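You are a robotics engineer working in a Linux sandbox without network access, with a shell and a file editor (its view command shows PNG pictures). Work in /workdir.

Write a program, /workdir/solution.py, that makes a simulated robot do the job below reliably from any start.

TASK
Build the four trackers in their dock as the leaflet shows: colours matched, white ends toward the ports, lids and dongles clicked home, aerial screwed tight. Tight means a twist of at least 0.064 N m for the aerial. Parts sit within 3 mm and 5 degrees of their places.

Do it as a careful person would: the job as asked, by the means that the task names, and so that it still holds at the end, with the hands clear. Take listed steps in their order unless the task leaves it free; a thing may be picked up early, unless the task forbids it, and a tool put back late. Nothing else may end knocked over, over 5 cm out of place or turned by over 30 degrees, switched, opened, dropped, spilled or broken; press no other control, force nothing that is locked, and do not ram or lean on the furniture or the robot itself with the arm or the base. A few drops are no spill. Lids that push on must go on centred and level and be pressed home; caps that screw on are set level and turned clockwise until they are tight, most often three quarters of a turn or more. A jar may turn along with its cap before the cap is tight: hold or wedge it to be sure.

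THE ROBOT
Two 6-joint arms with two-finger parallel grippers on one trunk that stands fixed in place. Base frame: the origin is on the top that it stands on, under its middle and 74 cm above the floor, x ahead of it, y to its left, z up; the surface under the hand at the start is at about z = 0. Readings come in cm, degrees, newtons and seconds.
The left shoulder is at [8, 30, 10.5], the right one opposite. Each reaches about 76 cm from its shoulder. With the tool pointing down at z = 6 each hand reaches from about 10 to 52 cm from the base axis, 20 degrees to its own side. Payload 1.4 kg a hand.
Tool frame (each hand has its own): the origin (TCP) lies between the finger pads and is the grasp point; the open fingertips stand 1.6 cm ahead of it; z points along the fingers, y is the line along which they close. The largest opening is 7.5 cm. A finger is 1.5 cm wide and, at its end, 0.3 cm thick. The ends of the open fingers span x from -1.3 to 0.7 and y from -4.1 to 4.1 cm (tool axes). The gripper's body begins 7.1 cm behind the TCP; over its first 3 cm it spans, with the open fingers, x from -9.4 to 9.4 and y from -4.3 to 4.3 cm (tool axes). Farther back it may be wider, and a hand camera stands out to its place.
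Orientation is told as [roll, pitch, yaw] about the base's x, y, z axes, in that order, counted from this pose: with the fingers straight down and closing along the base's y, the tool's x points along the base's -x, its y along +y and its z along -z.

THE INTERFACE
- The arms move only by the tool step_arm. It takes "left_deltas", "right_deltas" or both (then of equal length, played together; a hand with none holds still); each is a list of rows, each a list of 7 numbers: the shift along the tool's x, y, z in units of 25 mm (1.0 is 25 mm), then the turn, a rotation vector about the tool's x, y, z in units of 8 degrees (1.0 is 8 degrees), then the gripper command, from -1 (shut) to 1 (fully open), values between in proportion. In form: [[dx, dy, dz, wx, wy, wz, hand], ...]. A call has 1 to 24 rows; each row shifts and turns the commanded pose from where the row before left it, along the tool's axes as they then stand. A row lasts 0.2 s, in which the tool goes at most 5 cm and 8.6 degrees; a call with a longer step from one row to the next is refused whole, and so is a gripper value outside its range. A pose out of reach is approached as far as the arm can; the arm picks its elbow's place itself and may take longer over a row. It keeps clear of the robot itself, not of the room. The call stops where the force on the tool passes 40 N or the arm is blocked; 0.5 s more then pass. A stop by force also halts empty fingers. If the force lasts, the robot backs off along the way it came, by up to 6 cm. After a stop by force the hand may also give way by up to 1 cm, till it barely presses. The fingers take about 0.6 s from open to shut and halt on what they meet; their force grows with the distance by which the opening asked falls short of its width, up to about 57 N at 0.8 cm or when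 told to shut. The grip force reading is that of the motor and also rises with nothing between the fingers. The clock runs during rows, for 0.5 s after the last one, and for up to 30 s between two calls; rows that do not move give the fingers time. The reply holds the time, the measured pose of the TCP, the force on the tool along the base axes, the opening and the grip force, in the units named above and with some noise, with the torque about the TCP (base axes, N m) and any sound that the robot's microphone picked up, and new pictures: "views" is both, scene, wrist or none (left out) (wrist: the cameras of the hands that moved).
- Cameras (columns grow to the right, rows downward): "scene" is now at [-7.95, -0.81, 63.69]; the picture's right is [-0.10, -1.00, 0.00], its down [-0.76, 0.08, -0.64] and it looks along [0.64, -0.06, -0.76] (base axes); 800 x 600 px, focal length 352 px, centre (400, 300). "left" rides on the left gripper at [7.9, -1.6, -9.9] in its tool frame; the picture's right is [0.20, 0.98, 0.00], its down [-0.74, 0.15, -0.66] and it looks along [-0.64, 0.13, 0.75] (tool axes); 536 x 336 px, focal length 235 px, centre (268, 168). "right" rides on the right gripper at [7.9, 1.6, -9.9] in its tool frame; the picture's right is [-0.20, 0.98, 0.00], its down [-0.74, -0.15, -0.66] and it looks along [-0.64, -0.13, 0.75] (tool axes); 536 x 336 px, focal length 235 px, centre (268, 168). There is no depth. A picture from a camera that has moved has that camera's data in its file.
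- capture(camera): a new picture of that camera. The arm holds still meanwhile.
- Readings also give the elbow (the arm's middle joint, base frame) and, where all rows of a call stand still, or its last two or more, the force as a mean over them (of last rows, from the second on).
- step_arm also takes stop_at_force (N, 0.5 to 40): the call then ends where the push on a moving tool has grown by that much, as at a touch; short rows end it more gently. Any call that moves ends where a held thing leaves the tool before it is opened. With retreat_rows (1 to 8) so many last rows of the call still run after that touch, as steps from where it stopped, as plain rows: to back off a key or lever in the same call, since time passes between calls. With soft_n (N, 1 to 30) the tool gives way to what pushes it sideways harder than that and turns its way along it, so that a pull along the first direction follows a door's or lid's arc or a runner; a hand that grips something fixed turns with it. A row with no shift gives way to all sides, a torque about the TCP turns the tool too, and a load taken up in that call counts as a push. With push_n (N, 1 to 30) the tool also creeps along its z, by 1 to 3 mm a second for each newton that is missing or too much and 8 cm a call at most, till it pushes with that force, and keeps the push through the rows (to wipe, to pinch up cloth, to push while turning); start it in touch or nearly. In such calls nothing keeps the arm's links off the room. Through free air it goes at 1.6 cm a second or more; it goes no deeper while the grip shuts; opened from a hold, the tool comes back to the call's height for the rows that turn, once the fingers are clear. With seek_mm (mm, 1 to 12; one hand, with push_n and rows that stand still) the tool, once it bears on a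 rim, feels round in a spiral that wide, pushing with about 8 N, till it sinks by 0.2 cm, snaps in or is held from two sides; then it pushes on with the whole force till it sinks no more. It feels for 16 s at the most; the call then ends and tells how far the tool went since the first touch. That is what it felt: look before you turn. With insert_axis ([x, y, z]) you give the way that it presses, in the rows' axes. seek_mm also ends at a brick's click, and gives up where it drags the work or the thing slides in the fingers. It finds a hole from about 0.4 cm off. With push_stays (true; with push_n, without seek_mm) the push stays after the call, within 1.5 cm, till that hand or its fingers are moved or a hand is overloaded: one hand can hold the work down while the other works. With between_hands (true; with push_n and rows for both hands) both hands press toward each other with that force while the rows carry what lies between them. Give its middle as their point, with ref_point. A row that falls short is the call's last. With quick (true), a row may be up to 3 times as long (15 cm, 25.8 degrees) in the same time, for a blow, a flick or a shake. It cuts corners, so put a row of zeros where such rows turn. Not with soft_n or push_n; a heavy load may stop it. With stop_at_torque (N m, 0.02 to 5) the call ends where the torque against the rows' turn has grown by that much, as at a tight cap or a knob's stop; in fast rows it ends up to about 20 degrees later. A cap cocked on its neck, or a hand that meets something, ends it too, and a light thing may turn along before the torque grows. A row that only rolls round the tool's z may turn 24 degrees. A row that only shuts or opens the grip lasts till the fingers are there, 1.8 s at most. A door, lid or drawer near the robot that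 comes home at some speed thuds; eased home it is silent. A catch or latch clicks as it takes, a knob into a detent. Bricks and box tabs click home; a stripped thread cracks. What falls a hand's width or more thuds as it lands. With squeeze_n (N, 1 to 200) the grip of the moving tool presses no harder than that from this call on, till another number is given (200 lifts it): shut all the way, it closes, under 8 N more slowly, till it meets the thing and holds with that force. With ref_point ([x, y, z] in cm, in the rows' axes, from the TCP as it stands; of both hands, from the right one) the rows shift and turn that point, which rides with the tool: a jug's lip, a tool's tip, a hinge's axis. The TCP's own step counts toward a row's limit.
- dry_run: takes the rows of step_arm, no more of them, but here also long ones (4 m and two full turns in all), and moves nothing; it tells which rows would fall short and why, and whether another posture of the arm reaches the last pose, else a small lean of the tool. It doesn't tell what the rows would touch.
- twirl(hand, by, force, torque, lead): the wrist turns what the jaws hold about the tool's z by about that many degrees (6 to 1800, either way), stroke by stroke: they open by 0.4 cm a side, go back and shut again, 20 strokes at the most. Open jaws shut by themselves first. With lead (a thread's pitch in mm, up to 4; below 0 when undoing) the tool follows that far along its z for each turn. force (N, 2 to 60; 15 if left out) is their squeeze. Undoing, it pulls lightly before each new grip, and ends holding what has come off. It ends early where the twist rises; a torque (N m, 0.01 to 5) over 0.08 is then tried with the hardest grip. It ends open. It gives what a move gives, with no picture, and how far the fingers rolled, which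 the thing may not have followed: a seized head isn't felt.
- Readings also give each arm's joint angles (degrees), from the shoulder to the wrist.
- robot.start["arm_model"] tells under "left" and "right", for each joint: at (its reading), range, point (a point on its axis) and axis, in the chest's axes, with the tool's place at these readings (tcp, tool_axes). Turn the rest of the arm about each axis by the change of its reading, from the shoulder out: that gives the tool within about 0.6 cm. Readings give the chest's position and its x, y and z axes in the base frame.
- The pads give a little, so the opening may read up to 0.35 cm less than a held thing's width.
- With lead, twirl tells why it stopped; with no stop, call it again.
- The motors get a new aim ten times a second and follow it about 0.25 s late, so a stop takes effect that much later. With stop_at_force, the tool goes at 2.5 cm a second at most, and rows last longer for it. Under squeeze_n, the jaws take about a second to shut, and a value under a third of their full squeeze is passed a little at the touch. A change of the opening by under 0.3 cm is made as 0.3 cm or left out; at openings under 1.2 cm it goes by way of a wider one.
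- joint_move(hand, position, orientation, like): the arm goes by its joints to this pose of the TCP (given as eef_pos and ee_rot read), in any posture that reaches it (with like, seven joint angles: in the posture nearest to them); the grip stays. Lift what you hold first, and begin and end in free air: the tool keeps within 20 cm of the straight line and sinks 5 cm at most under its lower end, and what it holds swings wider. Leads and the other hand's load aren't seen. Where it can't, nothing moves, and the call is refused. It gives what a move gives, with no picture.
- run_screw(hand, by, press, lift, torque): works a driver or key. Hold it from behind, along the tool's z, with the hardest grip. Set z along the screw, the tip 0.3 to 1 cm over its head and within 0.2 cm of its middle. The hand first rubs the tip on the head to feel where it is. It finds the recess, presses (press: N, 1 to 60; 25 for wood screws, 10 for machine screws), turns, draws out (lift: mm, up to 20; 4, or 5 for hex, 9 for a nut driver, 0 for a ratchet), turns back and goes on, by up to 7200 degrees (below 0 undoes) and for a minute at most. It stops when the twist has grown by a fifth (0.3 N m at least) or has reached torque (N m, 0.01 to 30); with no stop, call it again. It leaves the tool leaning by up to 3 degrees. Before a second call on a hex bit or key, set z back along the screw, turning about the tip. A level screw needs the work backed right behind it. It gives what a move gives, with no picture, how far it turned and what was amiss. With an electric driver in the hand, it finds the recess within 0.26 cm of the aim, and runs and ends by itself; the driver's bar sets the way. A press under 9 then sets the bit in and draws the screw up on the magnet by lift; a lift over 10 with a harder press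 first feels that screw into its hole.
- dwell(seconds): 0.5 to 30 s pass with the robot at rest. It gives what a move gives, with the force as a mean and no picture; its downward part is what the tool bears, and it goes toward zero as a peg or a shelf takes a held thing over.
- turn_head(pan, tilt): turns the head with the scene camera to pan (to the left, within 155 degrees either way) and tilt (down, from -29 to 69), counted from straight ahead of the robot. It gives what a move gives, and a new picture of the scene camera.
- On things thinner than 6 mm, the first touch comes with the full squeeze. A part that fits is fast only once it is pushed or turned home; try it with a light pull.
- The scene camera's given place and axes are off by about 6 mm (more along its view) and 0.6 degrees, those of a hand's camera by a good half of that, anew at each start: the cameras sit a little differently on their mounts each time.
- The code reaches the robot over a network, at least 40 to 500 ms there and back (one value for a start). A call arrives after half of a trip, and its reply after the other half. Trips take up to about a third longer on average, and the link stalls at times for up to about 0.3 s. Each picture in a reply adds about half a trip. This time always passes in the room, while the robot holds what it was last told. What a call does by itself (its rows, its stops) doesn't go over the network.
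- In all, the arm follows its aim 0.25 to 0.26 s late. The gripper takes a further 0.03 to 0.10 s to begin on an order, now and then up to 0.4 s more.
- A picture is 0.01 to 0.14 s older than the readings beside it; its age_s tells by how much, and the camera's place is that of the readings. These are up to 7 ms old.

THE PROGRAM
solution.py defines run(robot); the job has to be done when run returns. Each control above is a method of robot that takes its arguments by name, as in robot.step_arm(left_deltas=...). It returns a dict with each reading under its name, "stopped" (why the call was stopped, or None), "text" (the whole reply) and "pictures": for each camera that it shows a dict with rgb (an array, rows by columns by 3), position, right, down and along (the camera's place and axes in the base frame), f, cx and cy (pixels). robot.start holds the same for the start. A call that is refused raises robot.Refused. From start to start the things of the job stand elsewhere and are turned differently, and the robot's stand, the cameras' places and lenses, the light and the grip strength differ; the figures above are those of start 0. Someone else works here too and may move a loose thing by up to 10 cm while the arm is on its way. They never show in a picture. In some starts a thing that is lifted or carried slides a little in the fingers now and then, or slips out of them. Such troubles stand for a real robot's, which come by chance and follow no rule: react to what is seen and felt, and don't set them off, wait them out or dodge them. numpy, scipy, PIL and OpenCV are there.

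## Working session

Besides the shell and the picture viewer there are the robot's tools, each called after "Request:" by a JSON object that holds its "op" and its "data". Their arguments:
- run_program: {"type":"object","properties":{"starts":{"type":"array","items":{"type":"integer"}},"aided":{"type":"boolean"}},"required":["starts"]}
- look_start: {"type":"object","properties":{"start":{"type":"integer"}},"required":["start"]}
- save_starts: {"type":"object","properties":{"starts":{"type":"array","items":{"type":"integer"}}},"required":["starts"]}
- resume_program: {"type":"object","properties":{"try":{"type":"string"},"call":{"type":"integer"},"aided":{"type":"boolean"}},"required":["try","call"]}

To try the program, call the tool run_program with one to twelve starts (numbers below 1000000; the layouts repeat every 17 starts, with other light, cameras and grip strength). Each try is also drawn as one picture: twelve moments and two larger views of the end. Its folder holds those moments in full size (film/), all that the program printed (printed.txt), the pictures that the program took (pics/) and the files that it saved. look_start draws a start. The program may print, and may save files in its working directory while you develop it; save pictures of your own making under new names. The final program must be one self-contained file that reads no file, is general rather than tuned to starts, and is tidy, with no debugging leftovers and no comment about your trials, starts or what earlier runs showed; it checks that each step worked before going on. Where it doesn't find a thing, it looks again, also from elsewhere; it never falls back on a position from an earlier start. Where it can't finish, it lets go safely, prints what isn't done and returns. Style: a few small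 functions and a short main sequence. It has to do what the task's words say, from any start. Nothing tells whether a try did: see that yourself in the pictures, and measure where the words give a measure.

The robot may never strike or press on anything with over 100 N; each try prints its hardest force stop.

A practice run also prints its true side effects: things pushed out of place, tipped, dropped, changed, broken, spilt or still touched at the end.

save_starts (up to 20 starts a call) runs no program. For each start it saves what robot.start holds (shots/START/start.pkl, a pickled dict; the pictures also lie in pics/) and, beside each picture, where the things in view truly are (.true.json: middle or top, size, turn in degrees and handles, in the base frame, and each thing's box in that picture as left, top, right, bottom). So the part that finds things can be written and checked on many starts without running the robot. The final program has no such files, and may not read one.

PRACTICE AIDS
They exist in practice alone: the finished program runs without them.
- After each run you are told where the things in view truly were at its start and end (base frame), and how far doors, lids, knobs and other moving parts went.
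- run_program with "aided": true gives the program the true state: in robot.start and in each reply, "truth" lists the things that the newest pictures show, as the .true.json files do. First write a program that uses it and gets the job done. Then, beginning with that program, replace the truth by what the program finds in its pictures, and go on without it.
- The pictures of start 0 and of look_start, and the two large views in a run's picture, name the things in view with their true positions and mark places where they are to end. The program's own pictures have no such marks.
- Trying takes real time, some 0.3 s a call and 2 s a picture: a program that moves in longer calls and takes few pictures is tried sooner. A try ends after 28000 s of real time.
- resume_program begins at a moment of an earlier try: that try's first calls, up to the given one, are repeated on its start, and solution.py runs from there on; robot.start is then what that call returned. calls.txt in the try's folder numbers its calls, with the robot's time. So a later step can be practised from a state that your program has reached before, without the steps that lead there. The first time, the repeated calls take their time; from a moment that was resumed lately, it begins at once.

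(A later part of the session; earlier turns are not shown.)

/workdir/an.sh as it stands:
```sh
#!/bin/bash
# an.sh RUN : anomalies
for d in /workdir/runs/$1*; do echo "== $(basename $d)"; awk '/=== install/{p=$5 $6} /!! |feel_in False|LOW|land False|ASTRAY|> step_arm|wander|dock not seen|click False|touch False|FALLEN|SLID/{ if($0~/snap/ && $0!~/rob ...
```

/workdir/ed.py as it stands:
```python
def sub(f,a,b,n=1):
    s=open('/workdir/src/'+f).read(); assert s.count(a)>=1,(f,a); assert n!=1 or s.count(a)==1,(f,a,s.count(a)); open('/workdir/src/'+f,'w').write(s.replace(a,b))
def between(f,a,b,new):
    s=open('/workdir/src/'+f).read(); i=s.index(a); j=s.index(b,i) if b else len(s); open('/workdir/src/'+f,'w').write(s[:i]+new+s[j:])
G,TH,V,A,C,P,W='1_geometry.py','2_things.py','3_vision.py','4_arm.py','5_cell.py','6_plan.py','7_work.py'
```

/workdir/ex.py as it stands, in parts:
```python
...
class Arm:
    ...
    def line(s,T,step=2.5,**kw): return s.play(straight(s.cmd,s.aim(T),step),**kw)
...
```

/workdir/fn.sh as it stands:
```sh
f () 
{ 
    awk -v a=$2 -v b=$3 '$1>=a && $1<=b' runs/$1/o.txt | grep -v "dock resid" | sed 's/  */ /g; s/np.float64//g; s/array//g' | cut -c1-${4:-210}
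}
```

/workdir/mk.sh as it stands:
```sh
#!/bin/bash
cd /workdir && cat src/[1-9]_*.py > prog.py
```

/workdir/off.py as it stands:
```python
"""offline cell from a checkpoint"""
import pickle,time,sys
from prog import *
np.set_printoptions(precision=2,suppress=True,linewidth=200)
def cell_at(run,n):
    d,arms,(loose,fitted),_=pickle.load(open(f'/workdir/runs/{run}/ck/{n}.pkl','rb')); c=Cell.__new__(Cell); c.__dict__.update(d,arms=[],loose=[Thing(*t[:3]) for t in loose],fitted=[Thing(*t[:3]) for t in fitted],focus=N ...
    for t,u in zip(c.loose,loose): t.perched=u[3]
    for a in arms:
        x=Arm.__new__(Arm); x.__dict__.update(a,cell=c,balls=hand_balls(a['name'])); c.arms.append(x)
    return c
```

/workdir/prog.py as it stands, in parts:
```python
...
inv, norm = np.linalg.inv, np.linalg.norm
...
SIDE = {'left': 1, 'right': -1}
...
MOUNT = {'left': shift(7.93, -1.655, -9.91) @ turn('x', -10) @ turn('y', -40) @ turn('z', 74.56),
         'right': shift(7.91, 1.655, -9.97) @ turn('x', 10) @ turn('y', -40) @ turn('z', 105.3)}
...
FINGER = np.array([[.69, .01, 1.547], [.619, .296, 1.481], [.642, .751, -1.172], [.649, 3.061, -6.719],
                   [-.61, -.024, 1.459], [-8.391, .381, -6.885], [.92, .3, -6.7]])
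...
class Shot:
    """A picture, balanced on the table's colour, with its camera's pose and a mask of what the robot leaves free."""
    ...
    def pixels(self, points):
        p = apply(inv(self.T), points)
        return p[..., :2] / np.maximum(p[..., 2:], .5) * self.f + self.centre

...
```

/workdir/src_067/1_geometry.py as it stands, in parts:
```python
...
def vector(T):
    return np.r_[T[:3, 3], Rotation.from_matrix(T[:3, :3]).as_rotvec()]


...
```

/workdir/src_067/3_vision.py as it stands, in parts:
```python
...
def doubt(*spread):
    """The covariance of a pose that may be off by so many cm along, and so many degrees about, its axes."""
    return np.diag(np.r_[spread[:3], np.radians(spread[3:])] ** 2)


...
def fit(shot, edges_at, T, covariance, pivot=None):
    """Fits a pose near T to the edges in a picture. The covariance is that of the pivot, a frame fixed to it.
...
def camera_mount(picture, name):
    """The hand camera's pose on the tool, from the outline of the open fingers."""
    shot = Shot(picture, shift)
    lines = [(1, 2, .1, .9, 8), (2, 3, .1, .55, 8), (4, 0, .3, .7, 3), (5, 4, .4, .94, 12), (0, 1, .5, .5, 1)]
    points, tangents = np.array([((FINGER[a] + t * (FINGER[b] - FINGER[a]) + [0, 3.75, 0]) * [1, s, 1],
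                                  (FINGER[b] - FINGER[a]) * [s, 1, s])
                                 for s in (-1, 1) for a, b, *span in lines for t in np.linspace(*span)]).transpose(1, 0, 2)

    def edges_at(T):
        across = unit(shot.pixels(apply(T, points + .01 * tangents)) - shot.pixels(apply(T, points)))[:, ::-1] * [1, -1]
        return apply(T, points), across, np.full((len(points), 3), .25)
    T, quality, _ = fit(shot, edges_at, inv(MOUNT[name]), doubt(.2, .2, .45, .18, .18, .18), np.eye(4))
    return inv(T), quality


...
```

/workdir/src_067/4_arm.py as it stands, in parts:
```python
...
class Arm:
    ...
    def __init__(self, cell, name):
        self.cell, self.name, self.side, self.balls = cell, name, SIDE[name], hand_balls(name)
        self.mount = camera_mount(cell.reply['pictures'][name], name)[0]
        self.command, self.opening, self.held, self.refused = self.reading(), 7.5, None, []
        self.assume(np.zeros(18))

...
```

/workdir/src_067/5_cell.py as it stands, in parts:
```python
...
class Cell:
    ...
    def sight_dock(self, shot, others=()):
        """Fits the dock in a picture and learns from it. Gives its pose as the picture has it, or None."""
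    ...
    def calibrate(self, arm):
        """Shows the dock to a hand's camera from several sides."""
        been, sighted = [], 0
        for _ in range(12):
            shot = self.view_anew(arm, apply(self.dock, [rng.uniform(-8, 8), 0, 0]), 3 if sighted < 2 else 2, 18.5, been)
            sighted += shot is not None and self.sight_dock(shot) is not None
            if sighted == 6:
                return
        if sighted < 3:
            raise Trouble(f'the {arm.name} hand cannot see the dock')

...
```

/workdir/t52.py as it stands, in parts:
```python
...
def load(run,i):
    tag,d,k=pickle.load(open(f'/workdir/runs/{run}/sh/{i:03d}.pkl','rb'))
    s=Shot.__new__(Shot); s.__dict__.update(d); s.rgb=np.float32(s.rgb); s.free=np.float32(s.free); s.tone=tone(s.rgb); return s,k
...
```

```bash
cd /workdir && export OMP_NUM_THREADS=1 && cat > t59.py <<'E'
from off import *
import glob,os
for d in sorted(glob.glob('shots/*'),key=lambda d:int(d[6:])):
    s=pickle.load(open(d+'/start.pkl','rb')); o=[]
    for n in SIDE:
        R=[camera_mount(s['pictures'][n],n) for _ in range(6)]
        V=np.array([vector(inv(MOUNT[n])@T)[:3] for T,q in R]); q=[r[1] for r in R]
        o.append('%s q %.2f-%.2f %s spread %.2f'%(n[0],min(q),max(q),V[np.argmax(q)],np.ptp(V,axis=0).max()))
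    if d[6:]=='279' or any(float(x.split()[-1])>.05 or float(x.split()[2][:4])<.85 for x in o): print(d[6:],*o,s['right_width'])
print(len(glob.glob('shots/*')))
E
python3 t59.py
```

```text
0 l q 0.83-0.89 [ 0.09  0.18 -0.52] spread 0.01 r q 0.89-0.89 [-0.07 -0.03  0.38] spread 0.00 7.49
1 l q 0.91-0.91 [0.22 0.34 0.23] spread 0.00 r q 0.83-0.84 [-0.13  0.   -0.43] spread 0.00 7.5
2 l q 0.84-0.84 [-0.17 -0.15 -0.27] spread 0.00 r q 0.67-0.67 [-0.05 -0.03  0.64] spread 0.00 7.5
3 l q 0.81-0.83 [ 0.2  -0.04  0.15] spread 0.00 r q 0.92-0.92 [ 0.19 -0.43 -0.72] spread 0.00 7.51
4 l q 0.95-0.95 [-0.16 -0.05 -0.12] spread 0.00 r q 0.81-0.81 [-0.37  0.19  0.93] spread 0.00 7.51
7 l q 0.66-0.66 [ 0.19  0.11 -0.09] spread 0.01 r q 0.78-0.78 [ 0.05 -0.05 -0.41] spread 0.00 7.5
8 l q 0.95-0.95 [ 0.19  0.1  -0.4 ] spread 0.00 r q 0.83-0.83 [-0.07 -0.01 -0.36] spread 0.00 7.5
9 l q 0.88-0.88 [-0.04 -0.25  0.12] spread 0.00 r q 0.78-0.80 [-0.07  0.    0.54] spread 0.00 7.5
10 l q 0.88-0.88 [ 0.25 -0.22  0.4 ] spread 0.00 r q 0.81-0.83 [ 0.05 -0.38  0.14] spread 0.01 7.5
13 l q 0.97-0.97 [-0.05  0.16 -0.46] spread 0.00 r q 0.81-0.81 [ 0.06  0.12 -0.1 ] spread 0.00 7.5
14 l q 0.95-0.95 [ 0.25 -0.23 -0.21] spread 0.00 r q 0.83-0.84 [-0.16 -0.06 -0.06] spread 0.00 7.49
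100 l q 0.95-0.97 [0.22 0.07 0.26] spread 0.00 r q 0.84-0.84 [-0.2  -0.75 -0.15] spread 0.00 7.5
103 l q 0.92-0.92 [-0.07 -0.02 -0.11] spread 0.00 r q 0.81-0.81 [0.13 0.02 0.23] spread 0.00 7.49
104 l q 0.80-0.81 [-0.09 -0.06  0.46] spread 0.01 r q 0.67-0.67 [-0.11  0.04  0.4 ] spread 0.01 7.51
105 l q 0.84-0.84 [ 0.37 -0.22  0.24] spread 0.00 r q 0.73-0.75 [-0.01  0.14 -0.17] spread 0.00 7.5
106 l q 0.80-0.80 [-0.01  0.19  0.02] spread 0.00 r q 0.81-0.81 [-0.02  0.28  0.49] spread 0.00 7.5
109 l q 0.73-0.73 [ 0.22 -0.08  0.02] spread 0.00 r q 0.78-0.78 [-0.   -0.01 -0.22] spread 0.00 7.5
110 l q 0.95-0.95 [ 0.04 -0.12  0.44] spread 0.00 r q 0.84-0.84 [-0.14  0.23  0.95] spread 0.00 7.5
112 l q 0.95-0.95 [0.15 0.3  0.61] spread 0.00 r q 0.84-0.84 [-0.24  0.13 -0.69] spread 0.01 7.51
113 l q 0.97-0.97 [0.13 0.41 0.3 ] spread 0.00 r q 0.84-0.84 [0.21 0.11 0.69] spread 0.00 7.5
115 l q 0.91-0.91 [-0.1   0.11  0.16] spread 0.00 r q 0.83-0.83 [-0.04  0.12 -0.35] spread 0.00 7.51
116 l q 0.97-0.98 [ 0.12  0.04 -0.1 ] spread 0.00 r q 0.81-0.81 [-0.11 -0.3  -0.5 ] spread 0.00 7.5
119 l q 0.98-0.98 [-0.08 -0.25  0.09] spread 0.00 r q 0.75-0.75 [-0.13 -0.09  0.54] spread 0.00 7.49
276 l q 0.94-0.94 [-0.24 -0.26 -0.42] spread 0.00 r q 0.72-0.72 [ 0.3  -0.44 -0.02] spread 0.00 7.51
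277 l q 0.89-0.89 [0.44 0.14 0.11] spread 0.00 r q 0.81-0.83 [ 0.15 -0.06  0.6 ] spread 0.00 7.5
278 l q 0.94-0.94 [ 0.12 -0.05  0.03] spread 0.00 r q 0.83-0.83 [0.31 0.09 0.69] spread 0.00 7.5
279 l q 0.70-0.70 [ 0.17  0.09 -0.15] spread 0.01 r q 0.33-0.36 [ 0.14 -0.07 -0.06] spread 0.09 7.5
280 l q 0.92-0.92 [0.48 0.39 0.41] spread 0.00 r q 0.83-0.83 [ 0.13 -0.15  1.27] spread 0.00 7.5
281 l q 0.84-0.86 [-0.12 -0.07 -0.25] spread 0.00 r q 0.98-0.98 [ 0.06  0.07 -0.05] spread 0.00 7.49
282 l q 0.94-0.94 [ 0.1  -0.2   0.01] spread 0.00 r q 0.83-0.83 [ 0.05 -0.15 -0.04] spread 0.00 7.5
283 l q 0.92-0.92 [-0.11  0.23  0.21] spread 0.00 r q 0.84-0.86 [ 0.52 -0.06  0.45] spread 0.00 7.5
284 l q 0.95-0.95 [ 0.01 -0.13  0.1 ] spread 0.00 r q 0.84-0.84 [-0.41 -0.39  0.18] spread 0.00 7.49
285 l q 0.91-0.91 [-0.39 -0.1  -0.23] spread 0.00 r q 0.77-0.77 [-0.18  0.16 -0.12] spread 0.00 7.5
47
```

```bash
cd /workdir && export OMP_NUM_THREADS=1 && cat > t60.py <<'E'
from off import *
import prog
s=pickle.load(open('shots/279/start.pkl','rb')); p=s['pictures']['right']; im=cv2.resize(p['rgb'][...,::-1].copy(),None,fx=2,fy=2,interpolation=cv2.INTER_CUBIC)
d0=prog.doubt
for k,col in ((1,(0,0,255)),(1.6,(0,255,0)),(2.5,(255,0,0))):
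    prog.doubt=lambda *a:d0(*(np.array(a)*k))
    R=[camera_mount(p,'right') for _ in range(6)]; print(k,[(round(q,2),vector(inv(MOUNT['right'])@T)[:3]) for T,q in R])
    T=max(R,key=lambda r:r[1])[0]; sh=Shot(p,lambda:T)
    for sg in (-1,1):
        uv=sh.pixels((FINGER+[0,3.75,0])*[1,sg,1])*2+.5
        for a,b in ((1,2),(2,3),(4,0),(5,4),(0,1)): cv2.line(im,tuple(uv[a].astype(int)),tuple(uv[b].astype(int)),col,1)
cv2.imwrite('v/a.png',im)
E
python3 t60.py
```

```text
1 [(np.float64(0.36), array([ 0.14, -0.07, -0.05])), (np.float64(0.33), array([ 0.14, -0.06, -0.07])), (np.float64(0.36), array([ 0.14, -0.07, -0.06])), (np.float64(0.36), array([ 0.14, -0.07, -0.06])), (np.float64(0.33), array([ 0.13, -0.03, -0.13])), (np.float64(0.33), array([ 0.13, -0.03, -0.13]))]
1.6 [(np.float64(0.77), array([ 0.27, -0.5 ,  0.7 ])), (np.float64(0.77), array([ 0.27, -0.5 ,  0.7 ])), (np.float64(0.77), array([ 0.27, -0.5 ,  0.7 ])), (np.float64(0.77), array([ 0.27, -0.5 ,  0.7 ])), (np.float64(0.77), array([ 0.27, -0.5 ,  0.7 ])), (np.float64(0.77), array([ 0.27, -0.5 ,  0.7 ]))]
2.5 [(np.float64(0.8), array([ 0.27, -0.48,  0.72])), (np.float64(0.8), array([ 0.27, -0.48,  0.72])), (np.float64(0.8), array([ 0.27, -0.48,  0.72])), (np.float64(0.8), array([ 0.27, -0.48,  0.72])), (np.float64(0.8), array([ 0.27, -0.48,  0.72])), (np.float64(0.8), array([ 0.27, -0.48,  0.72]))]
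```

View /workdir/v/a.png

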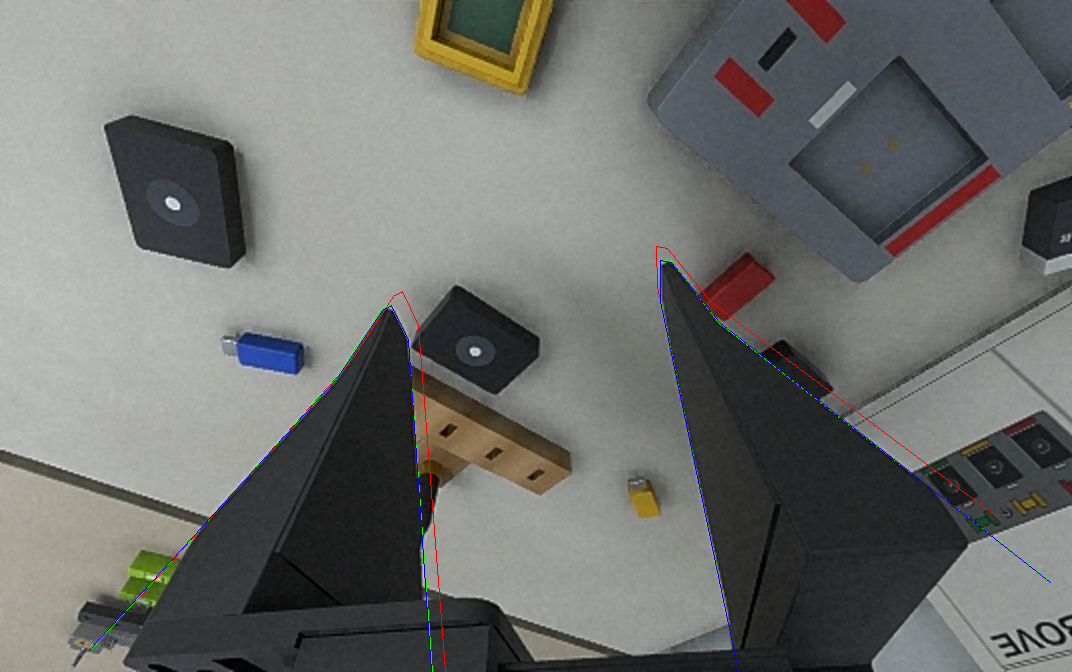

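```bash
cd /workdir && export OMP_NUM_THREADS=1 && python3 - <<'E'
from ed import *
sub(V,'''    """The hand camera's pose on the tool, from the outline of the open fingers."""''','''    """The hand camera's pose on the tool, from the outline of the open fingers; and the share of that which agrees."""''')
sub(V,"""    T, quality, _ = fit(shot, edges_at, inv(MOUNT[name]), doubt(.2, .2, .45, .18, .18, .18), np.eye(4))
    return inv(T), quality
""","""    spreads = [doubt(.25 * k, .25 * k, .5 * k, .18, .18, .18) for k in (1, 1, 1.5, 1.5, 2, 2)]
    T, agreed, _ = max((fit(shot, edges_at, inv(MOUNT[name]), spread, np.eye(4)) for spread in spreads), key=lambda found: found[1])
    return inv(T), agreed
""")
sub(A,"""        self.mount = camera_mount(cell.reply['pictures'][name], name)[0]
""","""        self.mount, self.outlined = camera_mount(cell.reply['pictures'][name], name)
""")
sub(C,"""            sighted += shot is not None and self.sight_dock(shot) is not None
""","""            if shot and arm.outlined < .6:
                arm.mount, arm.outlined = camera_mount(self.reply['pictures'][arm.name], arm.name)
            sighted += bool(shot) and arm.outlined >= .6 and self.sight_dock(shot) is not None
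""")
E
./mk.sh
```

```text
(no output)
```

Request:
{"op": "save_starts", "data": {"starts": [1000,1001,1002,1003,1004,1005,1006,1007,1008,1009,1010,1011,1012,1013,1014,1015,1016,1017,1018,1019]}}

```text
shots/1000: start.pkl, pics/000_scene.true.json, pics/000_right.true.json, pics/000_left.true.json
shots/1001: start.pkl, pics/000_scene.true.json, pics/000_right.true.json, pics/000_left.true.json
shots/1002: start.pkl, pics/000_scene.true.json, pics/000_right.true.json, pics/000_left.true.json
shots/1003: start.pkl, pics/000_scene.true.json, pics/000_right.true.json, pics/000_left.true.json
shots/1004: start.pkl, pics/000_scene.true.json, pics/000_right.true.json, pics/000_left.true.json
shots/1005: start.pkl, pics/000_scene.true.json, pics/000_right.true.json, pics/000_left.true.json
shots/1006: start.pkl, pics/000_scene.true.json, pics/000_right.true.json, pics/000_left.true.json
shots/1007: start.pkl, pics/000_scene.true.json, pics/000_right.true.json, pics/000_left.true.json
shots/1008: start.pkl, pics/000_scene.true.json, pics/000_right.true.json, pics/000_left.true.json
shots/1009: start.pkl, pics/000_scene.true.json, pics/000_right.true.json, pics/000_left.true.json
shots/1010: start.pkl, pics/000_scene.true.json, pics/000_right.true.json, pics/000_left.true.json
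shots/1011: start.pkl, pics/000_scene.true.json, pics/000_right.true.json, pics/000_left.true.json
shots/1012: start.pkl, pics/000_scene.true.json, pics/000_right.true.json, pics/000_left.true.json
shots/1013: start.pkl, pics/000_scene.true.json, pics/000_right.true.json, pics/000_left.true.json
shots/1014: start.pkl, pics/000_scene.true.json, pics/000_right.true.json, pics/000_left.true.json
shots/1015: start.pkl, pics/000_scene.true.json, pics/000_right.true.json, pics/000_left.true.json
shots/1016: start.pkl, pics/000_scene.true.json, pics/000_right.true.json, pics/000_left.true.json
shots/1017: start.pkl, pics/000_scene.true.json, pics/000_right.true.json, pics/000_left.true.json
shots/1018: start.pkl, pics/000_scene.true.json, pics/000_right.true.json, pics/000_left.true.json
shots/1019: start.pkl, pics/000_scene.true.json, pics/000_right.true.json, pics/000_left.true.json
```

Request:
{"op": "save_starts", "data": {"starts": [1020,1021,1022,1023,1024,1025,1026,1027,1028,1029,1030,1031,1032,1033,1034,1035,1036,1037,1038,1039]}}

```text
shots/1020: start.pkl, pics/000_scene.true.json, pics/000_right.true.json, pics/000_left.true.json
shots/1021: start.pkl, pics/000_scene.true.json, pics/000_right.true.json, pics/000_left.true.json
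shots/1022: start.pkl, pics/000_scene.true.json, pics/000_right.true.json, pics/000_left.true.json
shots/1023: start.pkl, pics/000_scene.true.json, pics/000_right.true.json, pics/000_left.true.json
shots/1024: start.pkl, pics/000_scene.true.json, pics/000_right.true.json, pics/000_left.true.json
shots/1025: start.pkl, pics/000_scene.true.json, pics/000_right.true.json, pics/000_left.true.json
shots/1026: start.pkl, pics/000_scene.true.json, pics/000_right.true.json, pics/000_left.true.json
shots/1027: start.pkl, pics/000_scene.true.json, pics/000_right.true.json, pics/000_left.true.json
shots/1028: start.pkl, pics/000_scene.true.json, pics/000_right.true.json, pics/000_left.true.json
shots/1029: start.pkl, pics/000_scene.true.json, pics/000_right.true.json, pics/000_left.true.json
shots/1030: start.pkl, pics/000_scene.true.json, pics/000_right.true.json, pics/000_left.true.json
shots/1031: start.pkl, pics/000_scene.true.json, pics/000_right.true.json, pics/000_left.true.json
shots/1032: start.pkl, pics/000_scene.true.json, pics/000_right.true.json, pics/000_left.true.json
shots/1033: start.pkl, pics/000_scene.true.json, pics/000_right.true.json, pics/000_left.true.json
shots/1034: start.pkl, pics/000_scene.true.json, pics/000_right.true.json, pics/000_left.true.json
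shots/1035: start.pkl, pics/000_scene.true.json, pics/000_right.true.json, pics/000_left.true.json
shots/1036: start.pkl, pics/000_scene.true.json, pics/000_right.true.json, pics/000_left.true.json
shots/1037: start.pkl, pics/000_scene.true.json, pics/000_right.true.json, pics/000_left.true.json
shots/1038: start.pkl, pics/000_scene.true.json, pics/000_right.true.json, pics/000_left.true.json
shots/1039: start.pkl, pics/000_scene.true.json, pics/000_right.true.json, pics/000_left.true.json
```

Request:
{"op": "save_starts", "data": {"starts": [1040,1041,1042,1043,1044,1045,1046,1047,1048,1049,1050,1051,1052,1053,1054,1055,1056,1057,1058,1059]}}

```text
shots/1040: start.pkl, pics/000_scene.true.json, pics/000_right.true.json, pics/000_left.true.json
shots/1041: start.pkl, pics/000_scene.true.json, pics/000_right.true.json, pics/000_left.true.json
shots/1042: start.pkl, pics/000_scene.true.json, pics/000_right.true.json, pics/000_left.true.json
shots/1043: start.pkl, pics/000_scene.true.json, pics/000_right.true.json, pics/000_left.true.json
shots/1044: start.pkl, pics/000_scene.true.json, pics/000_right.true.json, pics/000_left.true.json
shots/1045: start.pkl, pics/000_scene.true.json, pics/000_right.true.json, pics/000_left.true.json
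shots/1046: start.pkl, pics/000_scene.true.json, pics/000_right.true.json, pics/000_left.true.json
shots/1047: start.pkl, pics/000_scene.true.json, pics/000_right.true.json, pics/000_left.true.json
shots/1048: start.pkl, pics/000_scene.true.json, pics/000_right.true.json, pics/000_left.true.json
shots/1049: start.pkl, pics/000_scene.true.json, pics/000_right.true.json, pics/000_left.true.json
shots/1050: start.pkl, pics/000_scene.true.json, pics/000_right.true.json, pics/000_left.true.json
shots/1051: start.pkl, pics/000_scene.true.json, pics/000_right.true.json, pics/000_left.true.json
shots/1052: start.pkl, pics/000_scene.true.json, pics/000_right.true.json, pics/000_left.true.json
shots/1053: start.pkl, pics/000_scene.true.json, pics/000_right.true.json, pics/000_left.true.json
shots/1054: start.pkl, pics/000_scene.true.json, pics/000_right.true.json, pics/000_left.true.json
shots/1055: start.pkl, pics/000_scene.true.json, pics/000_right.true.json, pics/000_left.true.json
shots/1056: start.pkl, pics/000_scene.true.json, pics/000_right.true.json, pics/000_left.true.json
shots/1057: start.pkl, pics/000_scene.true.json, pics/000_right.true.json, pics/000_left.true.json
shots/1058: start.pkl, pics/000_scene.true.json, pics/000_right.true.json, pics/000_left.true.json
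shots/1059: start.pkl, pics/000_scene.true.json, pics/000_right.true.json, pics/000_left.true.json
```

```bash
cd /workdir && export OMP_NUM_THREADS=1; cat > t59.py <<'E'
from off import *
import glob,os
A=[]
for d in sorted(glob.glob('shots/*'),key=lambda d:int(d[6:])):
    s=pickle.load(open(d+'/start.pkl','rb'))
    for n in SIDE:
        R=[camera_mount(s['pictures'][n],n) for _ in range(3)]
        V=np.array([vector(inv(MOUNT[n])@T) for T,q in R]); q=[r[1] for r in R]
        A.append([min(q),np.ptp(V[:,:3],axis=0).max(),*V[0,:3],*np.degrees(V[0,3:])])
        if min(q)<.7 or A[-1][1]>.06: print(d[6:],n,'q %.2f-%.2f'%(min(q),max(q)),V[0,:3],'spread %.2f'%A[-1][1])
A=np.array(A); print(len(A),'mean',A.mean(0),'sd',A.std(0),'max',abs(A).max(0))
E
python3 t59.py
```

```text
2 right q 0.69-0.69 [-0.05 -0.03  0.65] spread 0.00
7 left q 0.69-0.69 [ 0.2   0.15 -0.19] spread 0.01
104 right q 0.69-0.69 [-0.11  0.04  0.4 ] spread 0.00
1027 left q 0.66-0.66 [-0.29 -0.03  0.33] spread 0.00
1039 right q 0.69-0.69 [ 0.14 -0.11  0.13] spread 0.00
1056 right q 0.67-0.67 [-0.03  0.19  0.23] spread 0.00
214 mean [ 0.87  0.   -0.01 -0.04  0.1   0.02  0.01  0.02] sd [0.07 0.   0.21 0.19 0.4  0.03 0.03 0.06] max [0.98 0.03 0.62 0.78 1.3  0.1  0.12 0.13]
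```

```bash
cd /workdir && ./an.sh 068 100 | grep -v "start279" | awk '/^==/{p=($0!~/279/)} p' | grep -v "!! \(install\|take\|straddle\|approach\|land\|hover\)" | awk '!/== / || 1' | sed -n '1,200p' | awk 'BEGIN{skip=0} /did not close/{next} {print}' | cut -c1-125 | head -120
```

```text
== 068_start276
batteryNone  185 626 > step_arm stopped in row 5 (left hand): the held thing left the tool; the commanded pose i
batteryNone  186 626 !! play it has slipped from the fingers
batteryNone  196 652 FALLEN 15.6s ('battery', None) merit 0.54 table [15.05 11.28 0.79] up [0. 0. 1.] from [-1. 
lidNone  243 797 FALLEN 8.6s ('lid', None) merit 0.93 table [ 39.79 -36.73 0.7 ] up [0. 0. 1.] from [-5. -4.
lidNone  275 902 sight 0.43 LOW mm [0.0, 0.0, 0.0] deg [0.0, -0.0, 0.0] true-est in dock [-0.2, 0.6, -0.4] t
donglered  448 1265 feel_in False mm [-1.4, -3.8, 10.0] deg [-0.7, -0.5, 0.0] push 3.5
explores 9
== 068_start277
lidNone  258 843 feel_in False mm [-1.2, 0.5, 2.0] deg [0.2, 0.4, 0.3] push 3.5
explores 3
== 068_start278
batteryNone  195 633 feel_in False mm [0.5, -6.9, 5.4] deg [-1.2, -0.8, -0.3] push 3.5
donglegreen  312 906 dock not seen im97
donglegreen  312 906 dock not seen im98
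donglegreen  312 906 dock not seen im99
donglegreen  312 906 FALLEN 11.5s ('dongle', 'green') merit 0.73 table [ 51.67 -47.99 0.59] up [0. 1. 0.] from [
donglegreen  359 1019 feel_in False mm [0.3, 1.4, 8.3] deg [0.7, 0.6, -0.1] push 3.5
donglegreen  366 1039 feel_in False mm [2.4, 8.8, 8.2] deg [2.0, -0.1, -0.2] push 4.3
donglered  450 1213 feel_in False mm [-2.3, -12.9, 8.4] deg [-2.8, -0.1, -0.3] push 3.5
explores 0
shellgreen  85 352 feel_in False mm [-7.3, 1.3, 6.0] deg [0.4, 2.1, -0.0] push 3.5
shellgreen  91 370 feel_in False mm [2.7, -1.3, 4.2] deg [0.5, -0.6, -0.4] push 3.1
shellgreen  97 388 feel_in False mm [1.1, 0.7, 3.6] deg [0.1, 0.1, -0.3] push 3.9
shellgreen  103 406 feel_in False mm [5.5, 0.2, 3.4] deg [0.1, -0.8, -0.2] push 4.7
shellblue  128 474 dock not seen im32
shellblue  128 474 FALLEN 10.6s ('shell', 'blue') merit 0.74 table [ 13.81 -20.32 0.93] up [0. 0. 1.] from [ 1
shellblue  146 534 wander 0.3s [[95.0, -23.0, 136.0, 73.0, 110.0, -85.0], [82.0, -15.0, 109.0, 59.0, 104.0, 13
shellblue  149 550 dock not seen im38
shellblue  149 550 FALLEN 9.8s ('shell', 'blue') merit 0.44 table [ 13.66 -20.44 0.93] up [0. 0. 1.] from [ 0.
shellblue  170 626 FALLEN 11.2s ('shell', 'blue') merit 0.70 table [ 13.76 -20.38 0.93] up [0. 0. 1.] from [ 0
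shellblue  198 717 feel_in False mm [1.3, -1.7, 4.8] deg [-0.7, 0.4, -0.1] push 3.5
shellred  223 784 wander 0.4s [[0.0, -25.0, 76.0, 65.0, 90.0, 0.0], [118.0, -28.0, 98.0, 81.0, 70.0, -2.0], [
shellred  250 859 FALLEN 10.7s ('shell', 'red') merit 0.63 table [22.03 8.78 0.93] up [0. 0. 1.] from [ 0. -0
shellred  267 924 feel_in False mm [-3.0, -1.9, 5.0] deg [-1.0, 0.5, 0.3] push 3.5
batteryNone  290 985 FALLEN 11.4s ('battery', None) merit 0.32 table [12.29 5.05 0.79] up [0. 0. 1.] from [0. 1.
batteryNone  311 1058 FALLEN 15.0s ('battery', None) merit 0.61 table [43.29 -6.44 0.79] up [0. 0. 1.] from [-2.
batteryNone  331 1131 FALLEN 12.8s ('battery', None) merit 0.62 table [43.15 -6.42 0.79] up [0. 0. 1.] from [-0.
batteryNone  352 1206 dock not seen im97
batteryNone  352 1206 FALLEN 13.1s ('battery', None) merit 0.43 table [ 6.33 11.7 0.79] up [0. 0. 1.] from [-0. 
batteryNone  371 1273 wander 0.3s [[71.0, -16.0, 126.0, 67.0, 81.0, 21.0], [111.0, -46.0, 108.0, 84.0, 111.0, 7.
batteryNone  373 1281 wander 0.8s [[135.0, -28.0, 132.0, 76.0, 113.0, -64.0], [131.0, -42.0, 131.0, 68.0, 91.0, 
batteryNone  375 1292 dock not seen im103
batteryNone  375 1292 FALLEN 12.3s ('battery', None) merit 0.34 table [ 6.31 11.58 0.79] up [0. 0. 1.] from [-0.
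batteryNone  425 1451 dock not seen im121
batteryNone  425 1451 FALLEN 8.4s ('battery', None) merit 0.20 NONE [12.55 5.39 0.8 ] up [0. 0.01 1. ] from [0. 
batteryNone  431 1476 wander 0.5s [[-1.0, -24.0, 76.0, 65.0, 89.0, -0.0], [141.0, -49.0, 104.0, 75.0, 101.0, -86
batteryNone  443 1518 wander 0.4s [[0.0, -25.0, 76.0, 66.0, 90.0, -0.0], [79.0, -46.0, 97.0, 63.0, 97.0, -45.0],
batteryNone  445 1526 wander 0.1s [[148.0, -12.0, 130.0, 62.0, 111.0, -73.0], [159.0, -16.0, 111.0, 73.0, 105.0,
batteryNone  448 1539 dock not seen im127
batteryNone  448 1539 FALLEN 8.5s ('battery', None) merit 0.65 table [-1.05 -9.41 0.79] up [0. 0. 1.] from [ 1. 
batteryNone  454 1565 wander 0.1s [[0.0, -25.0, 76.0, 65.0, 90.0, 0.0], [21.0, -43.0, 100.0, 73.0, 89.0, -24.0],
batteryNone  466 1603 wander 0.3s [[-0.0, -25.0, 75.0, 66.0, 90.0, -0.0], [140.0, -35.0, 78.0, 56.0, 83.0, -42.0
batteryNone  468 1614 wander 0.1s [[154.0, -28.0, 141.0, 57.0, 118.0, -80.0], [159.0, -46.0, 121.0, 62.0, 119.0,
batteryNone  472 1631 dock not seen im133
batteryNone  472 1631 FALLEN 7.9s ('battery', None) merit 0.45 table [-0.57 -9.66 0.79] up [0. 0. 1.] from [ 1. 
batteryNone  490 1696 wander 0.4s [[1.0, -25.0, 76.0, 65.0, 90.0, -0.0], [102.0, -42.0, 108.0, 79.0, 104.0, -43.
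batteryNone  492 1705 wander 0.2s [[151.0, -13.0, 126.0, 73.0, 108.0, -70.0], [136.0, -31.0, 93.0, 83.0, 88.0, -
batteryNone  495 1718 dock not seen im139
batteryNone  495 1718 FALLEN 8.4s ('battery', None) merit 0.57 table [-0.55 -9.66 0.79] up [0. 0. 1.] from [ 0. 
batteryNone  514 1788 wander 0.2s [[77.0, -13.0, 136.0, 74.0, 62.0, 79.0], [94.0, -37.0, 113.0, 77.0, 88.0, 5.0]
batteryNone  517 1804 dock not seen im145
batteryNone  517 1804 dock not seen im146
batteryNone  517 1804 FALLEN 8.4s ('battery', None) merit 0.63 table [-0.61 -9.58 0.79] up [0. 0. 1.] from [0. 0
batteryNone  535 1871 wander 0.3s [[1.0, -25.0, 77.0, 65.0, 90.0, -0.0], [82.0, -43.0, 134.0, 73.0, 78.0, 94.0],
batteryNone  536 1876 wander 0.2s [[92.0, -39.0, 139.0, 62.0, 76.0, 101.0], [122.0, -43.0, 115.0, 73.0, 81.0, 66
batteryNone  538 1885 wander 0.1s [[120.0, -38.0, 136.0, 70.0, 94.0, -107.0], [133.0, -44.0, 120.0, 60.0, 70.0, 
batteryNone  539 1890 dock not seen im152
batteryNone  539 1890 dock not seen im153
batteryNone  539 1890 FALLEN 8.1s ('battery', None) merit 0.69 table [-0.56 -9.67 0.79] up [0. 0. 1.] from [ 0. 
batteryNone  558 1956 wander 0.2s [[-0.0, -25.0, 76.0, 65.0, 90.0, -1.0], [88.0, -29.0, 118.0, 78.0, 93.0, -39.0
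batteryNone  560 1966 wander 0.3s [[143.0, -32.0, 142.0, 48.0, 108.0, -87.0], [136.0, -38.0, 104.0, 74.0, 76.0, 
batteryNone  564 1985 dock not seen im159
batteryNone  564 1985 FALLEN 8.7s ('battery', None) merit 0.46 table [ 0.08 -9.81 0.79] up [0. 0. 1.] from [ 1. 
batteryNone  582 2048 wander 0.4s [[-0.0, -25.0, 76.0, 65.0, 90.0, -0.0], [151.0, -49.0, 135.0, 68.0, 101.0, -80
batteryNone  584 2057 wander 0.2s [[142.0, -23.0, 132.0, 70.0, 99.0, -81.0], [126.0, -40.0, 105.0, 82.0, 90.0, -
batteryNone  587 2072 dock not seen im165
batteryNone  587 2072 FALLEN 8.0s ('battery', None) merit 0.45 table [ 0.36 -10.01 0.79] up [0. 0. 1.] from [ 1.
batteryNone  605 2135 wander 0.7s [[0.0, -25.0, 77.0, 65.0, 90.0, -0.0], [107.0, -33.0, 129.0, 80.0, 87.0, -93.0
batteryNone  607 2144 wander 0.2s [[131.0, -30.0, 136.0, 67.0, 97.0, -109.0], [118.0, -44.0, 123.0, 82.0, 99.0, 
batteryNone  609 2155 wander 0.1s [[65.0, -23.0, 127.0, 71.0, 75.0, 111.0], [67.0, -40.0, 124.0, 77.0, 73.0, 96.
batteryNone  611 2163 dock not seen im171
batteryNone  611 2163 dock not seen im172
batteryNone  611 2163 FALLEN 9.5s ('battery', None) merit 0.48 table [ 0.5 -9.89 0.79] up [0. 0. 1.] from [0. 0.
batteryNone  611 2163 wander 0.3s [[146.0, -15.0, 125.0, 70.0, 103.0, -28.0], [132.0, -20.0, 117.0, 84.0, 98.0, 
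explores 1
== 068_start280
  7 19 wander 0.1s [[0.0, -25.0, 76.0, 65.0, 90.0, 0.0], [55.0, 36.0, 63.0, 49.0, 82.0, -75.0], [62.0
shellblue  81 333 wander 0.1s [[61.0, 57.0, 32.0, 64.0, 86.0, -6.0], [-14.0, -5.0, 116.0, 63.0, 66.0, -104.0],
batteryNone  174 583 > step_arm None ["right hand out of reach, approached as far as the arm can: row 2 (row 2: 
batteryNone  175 584 !! play the right arm stopped: out of reach
batteryNone  182 596 wander 0.1s [[7.0, 0.0, 122.0, 76.0, 74.0, 8.0], [9.0, -22.0, 112.0, 74.0, 67.0, 7.0], [54.
batteryNone  185 606 FALLEN 22.8s ('battery', None) merit 0.57 table [ 15.27 -24.5 0.79] up [0. 0. 1.] from [ 0.
batteryNone  218 712 wander 0.1s [[0.0, -25.0, 76.0, 65.0, 90.0, 0.0], [66.0, 40.0, 55.0, 71.0, 56.0, -40.0], [7
lidNone  293 905 feel_in False mm [-0.3, -0.5, 1.6] deg [-0.4, 0.7, 0.1] push 3.5
explores 3
== 068_start281
shellgreen  101 423 land False 0 open 6.8 mm [-8.8, 0.7, -3.8] deg [-0.1, -1.6, 0.1] z/cmd 8.7/-6.8/2N
shellgreen  104 429 land False 1 open 6.8 mm [-7.1, 0.8, -0.8] deg [0.1, -2.0, 0.4] z/cmd 6.1/-2.4/1N 5.3/-7.2/
shellblue  148 544 feel_in False mm [-3.3, -1.6, 4.3] deg [-0.6, 0.5, -0.1] push 3.5
lidNone  253 854 feel_in False mm [1.1, -0.5, 2.5] deg [0.4, 0.5, 0.2] push 3.5
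lidNone  274 914 feel_in False mm [-4.4, -0.5, 2.4] deg [0.4, 1.4, 0.3] push 3.5
lidNone  280 934 feel_in False mm [-4.5, 0.1, 2.1] deg [0.2, 1.2, 0.2] push 3.1
lidNone  286 954 feel_in False mm [-2.5, -1.5, 2.4] deg [-0.0, 0.9, 0.2] push 2.7
lidNone  292 973 feel_in False mm [-4.4, -2.7, 2.3] deg [-0.0, 1.4, 0.3] push 3.5
lidNone  298 993 feel_in False mm [-2.8, -2.2, 2.2] deg [0.2, 0.3, 0.3] push 3.1
lidNone  313 1032 FALLEN 14.2s ('lid', None) merit 1.23 table [27.29 2.96 0.7 ] up [0. 0. 1.] from [ 0. -0.]
lidNone  345 1145 feel_in False mm [5.4, 2.2, 1.7] deg [0.0, -1.5, 0.2] push 3.5
explores 0
== 068_start282
aerialNone  42 180 feel_in False mm [4.9, -6.9, -4.5] deg [-1.9, -1.2, 0.3] push 3.5
aerialNone  48 200 feel_in False mm [5.8, -6.2, -1.9] deg [-1.9, -1.7, 0.5] push 3.1
aerialNone  54 221 feel_in False mm [5.8, -5.2, -2.8] deg [-1.6, -1.2, 0.4] push 2.7
aerialNone  60 241 feel_in False mm [8.9, -4.8, -1.9] deg [-1.8, -2.0, 0.2] push 2.3
aerialNone  66 261 feel_in False mm [2.7, 1.6, -0.6] deg [-0.0, -0.6, 0.1] push 1.9
aerialNone  82 305 dock not seen im20
aerialNone  82 305 dock not seen im21
aerialNone  82 305 FALLEN 8.7s ('aerial', None) merit 0.29 table [14.08 -0.48 4.25] up [0. 0. 1.] from [-0. -0.
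batteryNone  256 968 feel_in False mm [-7.9, 0.9, 4.7] deg [-0.3, 1.1, -0.2] push 3.5
batteryNone  262 989 feel_in False mm [-8.1, 0.7, 4.9] deg [-0.3, 1.0, 0.1] push 3.1
```

```bash
cd /workdir && . ./fn.sh; f 068_start281 262 300 150 | grep -v "notice\|land \|anchor\|straddle" | sed 's/mm \[[^]]*\] deg \[[^]]*\] true-est/te/' | head -22; echo; f 068_start282 30 68 150 | grep -v "notice\|land \|anchor" | sed 's/mm \[[^]]*\] deg \[[^]]*\] true-est/te/' | head -24; echo;  f 068_start284 200 238 150 | grep -v "notice\|land \|anchor\|straddle" | sed 's/mm \[[^]]*\] deg \[[^]]*\] true-est/te/' | head -24
```

```text
 264 881 INSPECT ('lid', None) ok agreed 1.00 mm [-0.5, 0.0, -0.4] deg [-0.1, 0.5, -0.2] TRUE off [-0.6, 0.5, -1.0] yaw -180 tilt 0 im82
 264 881 === install ('lid', None) 3.5 real 577s
 264 881 plan 0.7s right ('lid', None) [46.3 -7.3 0.6] q0.95 yaw 0 tilt -8 -8 cost 1.9 [ 3.5 -2.2] 
 269 894 took w 5.93 of 5.96 44.5
 270 898 sight 1.00 te in dock [0.4, 0.3, -0.9] tilt 1/1 im85 
 271 900 sight 0.94 te in dock [0.9, -0.2, -0.4] tilt 1/0 im86 
 272 903 sight 0.96 te in dock [0.1, -0.3, -0.3] tilt 1/0 im87 
 274 914 feel_in False mm [-4.4, -0.5, 2.4] deg [0.4, 1.4, 0.3] push 3.5
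 276 917 sight 0.96 te in dock [0.6, 0.3, -1.2] tilt 1/2 im88 
 277 920 sight 0.91 te in dock [0.8, -0.2, -0.4] tilt 1/0 im89 
 278 922 sight 0.92 te in dock [0.8, 0.5, -0.9] tilt 0/0 im90 
 280 934 feel_in False mm [-4.5, 0.1, 2.1] deg [0.2, 1.2, 0.2] push 3.1
 282 937 sight 0.96 te in dock [0.5, -0.2, -1.1] tilt 1/2 im91 
 283 940 sight 0.84 te in dock [1.0, -0.3, -0.3] tilt 1/0 im92 
 284 942 sight 0.89 te in dock [0.6, 0.4, -0.2] tilt 1/1 im93 
 286 954 feel_in False mm [-2.5, -1.5, 2.4] deg [-0.0, 0.9, 0.2] push 2.7
 288 956 sight 0.98 te in dock [0.3, 0.1, -0.5] tilt 1/2 im94 
 289 959 sight 0.98 te in dock [0.3, 0.2, -0.8] tilt 0/0 im95 
 290 962 sight 1.00 te in dock [0.4, 0.4, -1.1] tilt 0/0 im96 
 292 973 feel_in False mm [-4.4, -2.7, 2.3] deg [-0.0, 1.4, 0.3] push 3.5
 294 976 sight 0.96 te in dock [0.4, 0.2, -0.3] tilt 2/2 im97 
 295 979 sight 0.88 te in dock [0.4, 0.2, -0.9] tilt 1/0 im98 

 30 140 explored 18 lid:0.93 bdon:0.82 lid:0.97 gshe:0.96 gdon:0.96 rdon:0.95 bat:0.95 lid:0.95 ydon:0.91 bat:0.90 bat:0.89 bat:0.87 lid:0.86 bshe:0.8
 30 140 === install ('aerial', None) 0.0 real 132s
 30 140 plan 0.9s right ('aerial', None) [ 36.5 -63.1 4.8] q0.84 yaw 45 tilt 0 0 cost 1.2 [0. 4.4] 
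 32 149 straddle q0.59 mm [1.4, -2.3, 0.5] deg [-0.1, -0.0, 0.0] im3
 35 155 straddle moved mm [1.4, -2.3, 0.5] deg [-0.1, -0.0, 0.0] no truth landed mm [0.6, 0.5, -1.0] deg [-0.2, 0.1, -0.2]
 37 159 took w 1.48 of 1.52 40.0
 38 163 sight 0.77 mm [0.3, -0.3, 0.3] deg [0.8, -0.3, 0.0] im4 
 39 166 sight 0.79 mm [0.3, 0.1, 0.1] deg [-0.2, 0.2, -0.0] im5 
 40 169 sight 0.82 mm [0.2, 0.1, 0.1] deg [-0.3, 0.4, -0.0] im6 
 42 180 feel_in False mm [4.9, -6.9, -4.5] deg [-1.9, -1.2, 0.3] push 3.5
 44 183 sight 0.84 mm [0.1, 0.1, 0.1] deg [-0.2, 0.1, -0.0] im7 
 45 186 sight 0.76 mm [0.1, 0.1, 0.0] deg [-0.1, 0.1, -0.0] im8 
 46 189 sight 0.84 mm [0.1, 0.1, 0.0] deg [-0.2, 0.2, 0.0] im9 
 48 200 feel_in False mm [5.8, -6.2, -1.9] deg [-1.9, -1.7, 0.5] push 3.1
 50 204 sight 0.89 mm [0.1, 0.1, 0.1] deg [-0.3, 0.1, -0.0] im10 
 51 206 sight 0.84 mm [0.1, 0.1, 0.0] deg [-0.1, 0.2, -0.0] im11 
 52 209 sight 0.84 mm [0.0, 0.0, 0.0] deg [-0.1, 0.1, -0.0] im12 
 54 221 feel_in False mm [5.8, -5.2, -2.8] deg [-1.6, -1.2, 0.4] push 2.7
 56 224 sight 0.87 mm [0.0, -0.0, 0.0] deg [-0.0, -0.0, -0.0] im13 
 57 227 sight 0.84 mm [-0.0, 0.0, -0.0] deg [-0.0, 0.1, -0.0] im14 
 58 230 sight 0.84 mm [0.0, 0.0, 0.0] deg [-0.0, 0.1, -0.0] im15 
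 60 241 feel_in False mm [8.9, -4.8, -1.9] deg [-1.8, -2.0, 0.2] push 2.3
 62 244 sight 0.89 mm [0.0, -0.0, 0.0] deg [-0.0, 0.0, -0.0] im16 
 63 247 sight 0.84 mm [0.0, 0.0, 0.0] deg [-0.0, 0.1, -0.0] im17 

 207 655 took w 2.91 of 2.96 40.3
 208 659 sight 0.70 te in dock [0.1, 6.4, 3.1] tilt 2/4 im59 
 209 662 sight 0.85 te in dock [-0.4, 0.4, 1.3] tilt 1/1 im60 
 210 664 sight 0.93 te in dock [0.3, 0.9, 0.9] tilt 0/0 im61 
 212 675 feel_in False mm [-0.9, -1.6, 4.8] deg [-0.7, 0.5, -0.1] push 3.5
 214 678 sight 0.89 te in dock [-0.6, 0.3, 0.2] tilt 1/1 im62 
 215 680 sight 0.80 te in dock [0.1, 0.5, 0.4] tilt 0/0 im63 
 216 683 sight 0.96 te in dock [0.4, 0.1, -0.1] tilt 0/0 im64 
 218 694 feel_in False mm [-1.0, -0.8, 5.0] deg [-0.4, 0.5, -0.1] push 4.3
 220 696 sight 0.87 te in dock [0.9, 0.0, 0.9] tilt 1/1 im65 
 221 699 sight 0.94 te in dock [-0.6, -0.4, -0.1] tilt 0/0 im66 
 222 701 sight 0.91 te in dock [-0.2, -0.6, 0.4] tilt 0/0 im67 
 224 712 feel_in False mm [-0.7, -2.7, 4.9] deg [-0.9, 0.6, -0.1] push 5.1
 226 715 sight 0.96 te in dock [-0.3, -0.3, 0.5] tilt 1/1 im68 
 227 717 sight 0.94 te in dock [-0.2, -0.1, -0.0] tilt 0/0 im69 
 228 720 sight 0.97 te in dock [0.2, -0.1, 0.2] tilt 0/0 im70 
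 230 731 feel_in False mm [-0.5, -0.0, 5.0] deg [-0.3, 0.0, -0.1] push 5.9
 232 733 sight 0.92 te in dock [-0.3, -0.4, 0.3] tilt 1/1 im71 
 233 736 sight 0.97 te in dock [-0.2, -0.6, 0.7] tilt 0/0 im72 
 234 738 sight 0.91 te in dock [0.1, -0.2, 0.5] tilt 0/0 im73 
 236 750 feel_in False mm [0.8, -0.1, 5.1] deg [-0.9, 0.0, -0.2] push 6.7
 238 752 sight 0.97 te in dock [-0.2, -0.5, 0.5] tilt 1/1 im74 
 238 752 !! install it does not go in
 238 752 PRINT Trying again: it does not go in.
```

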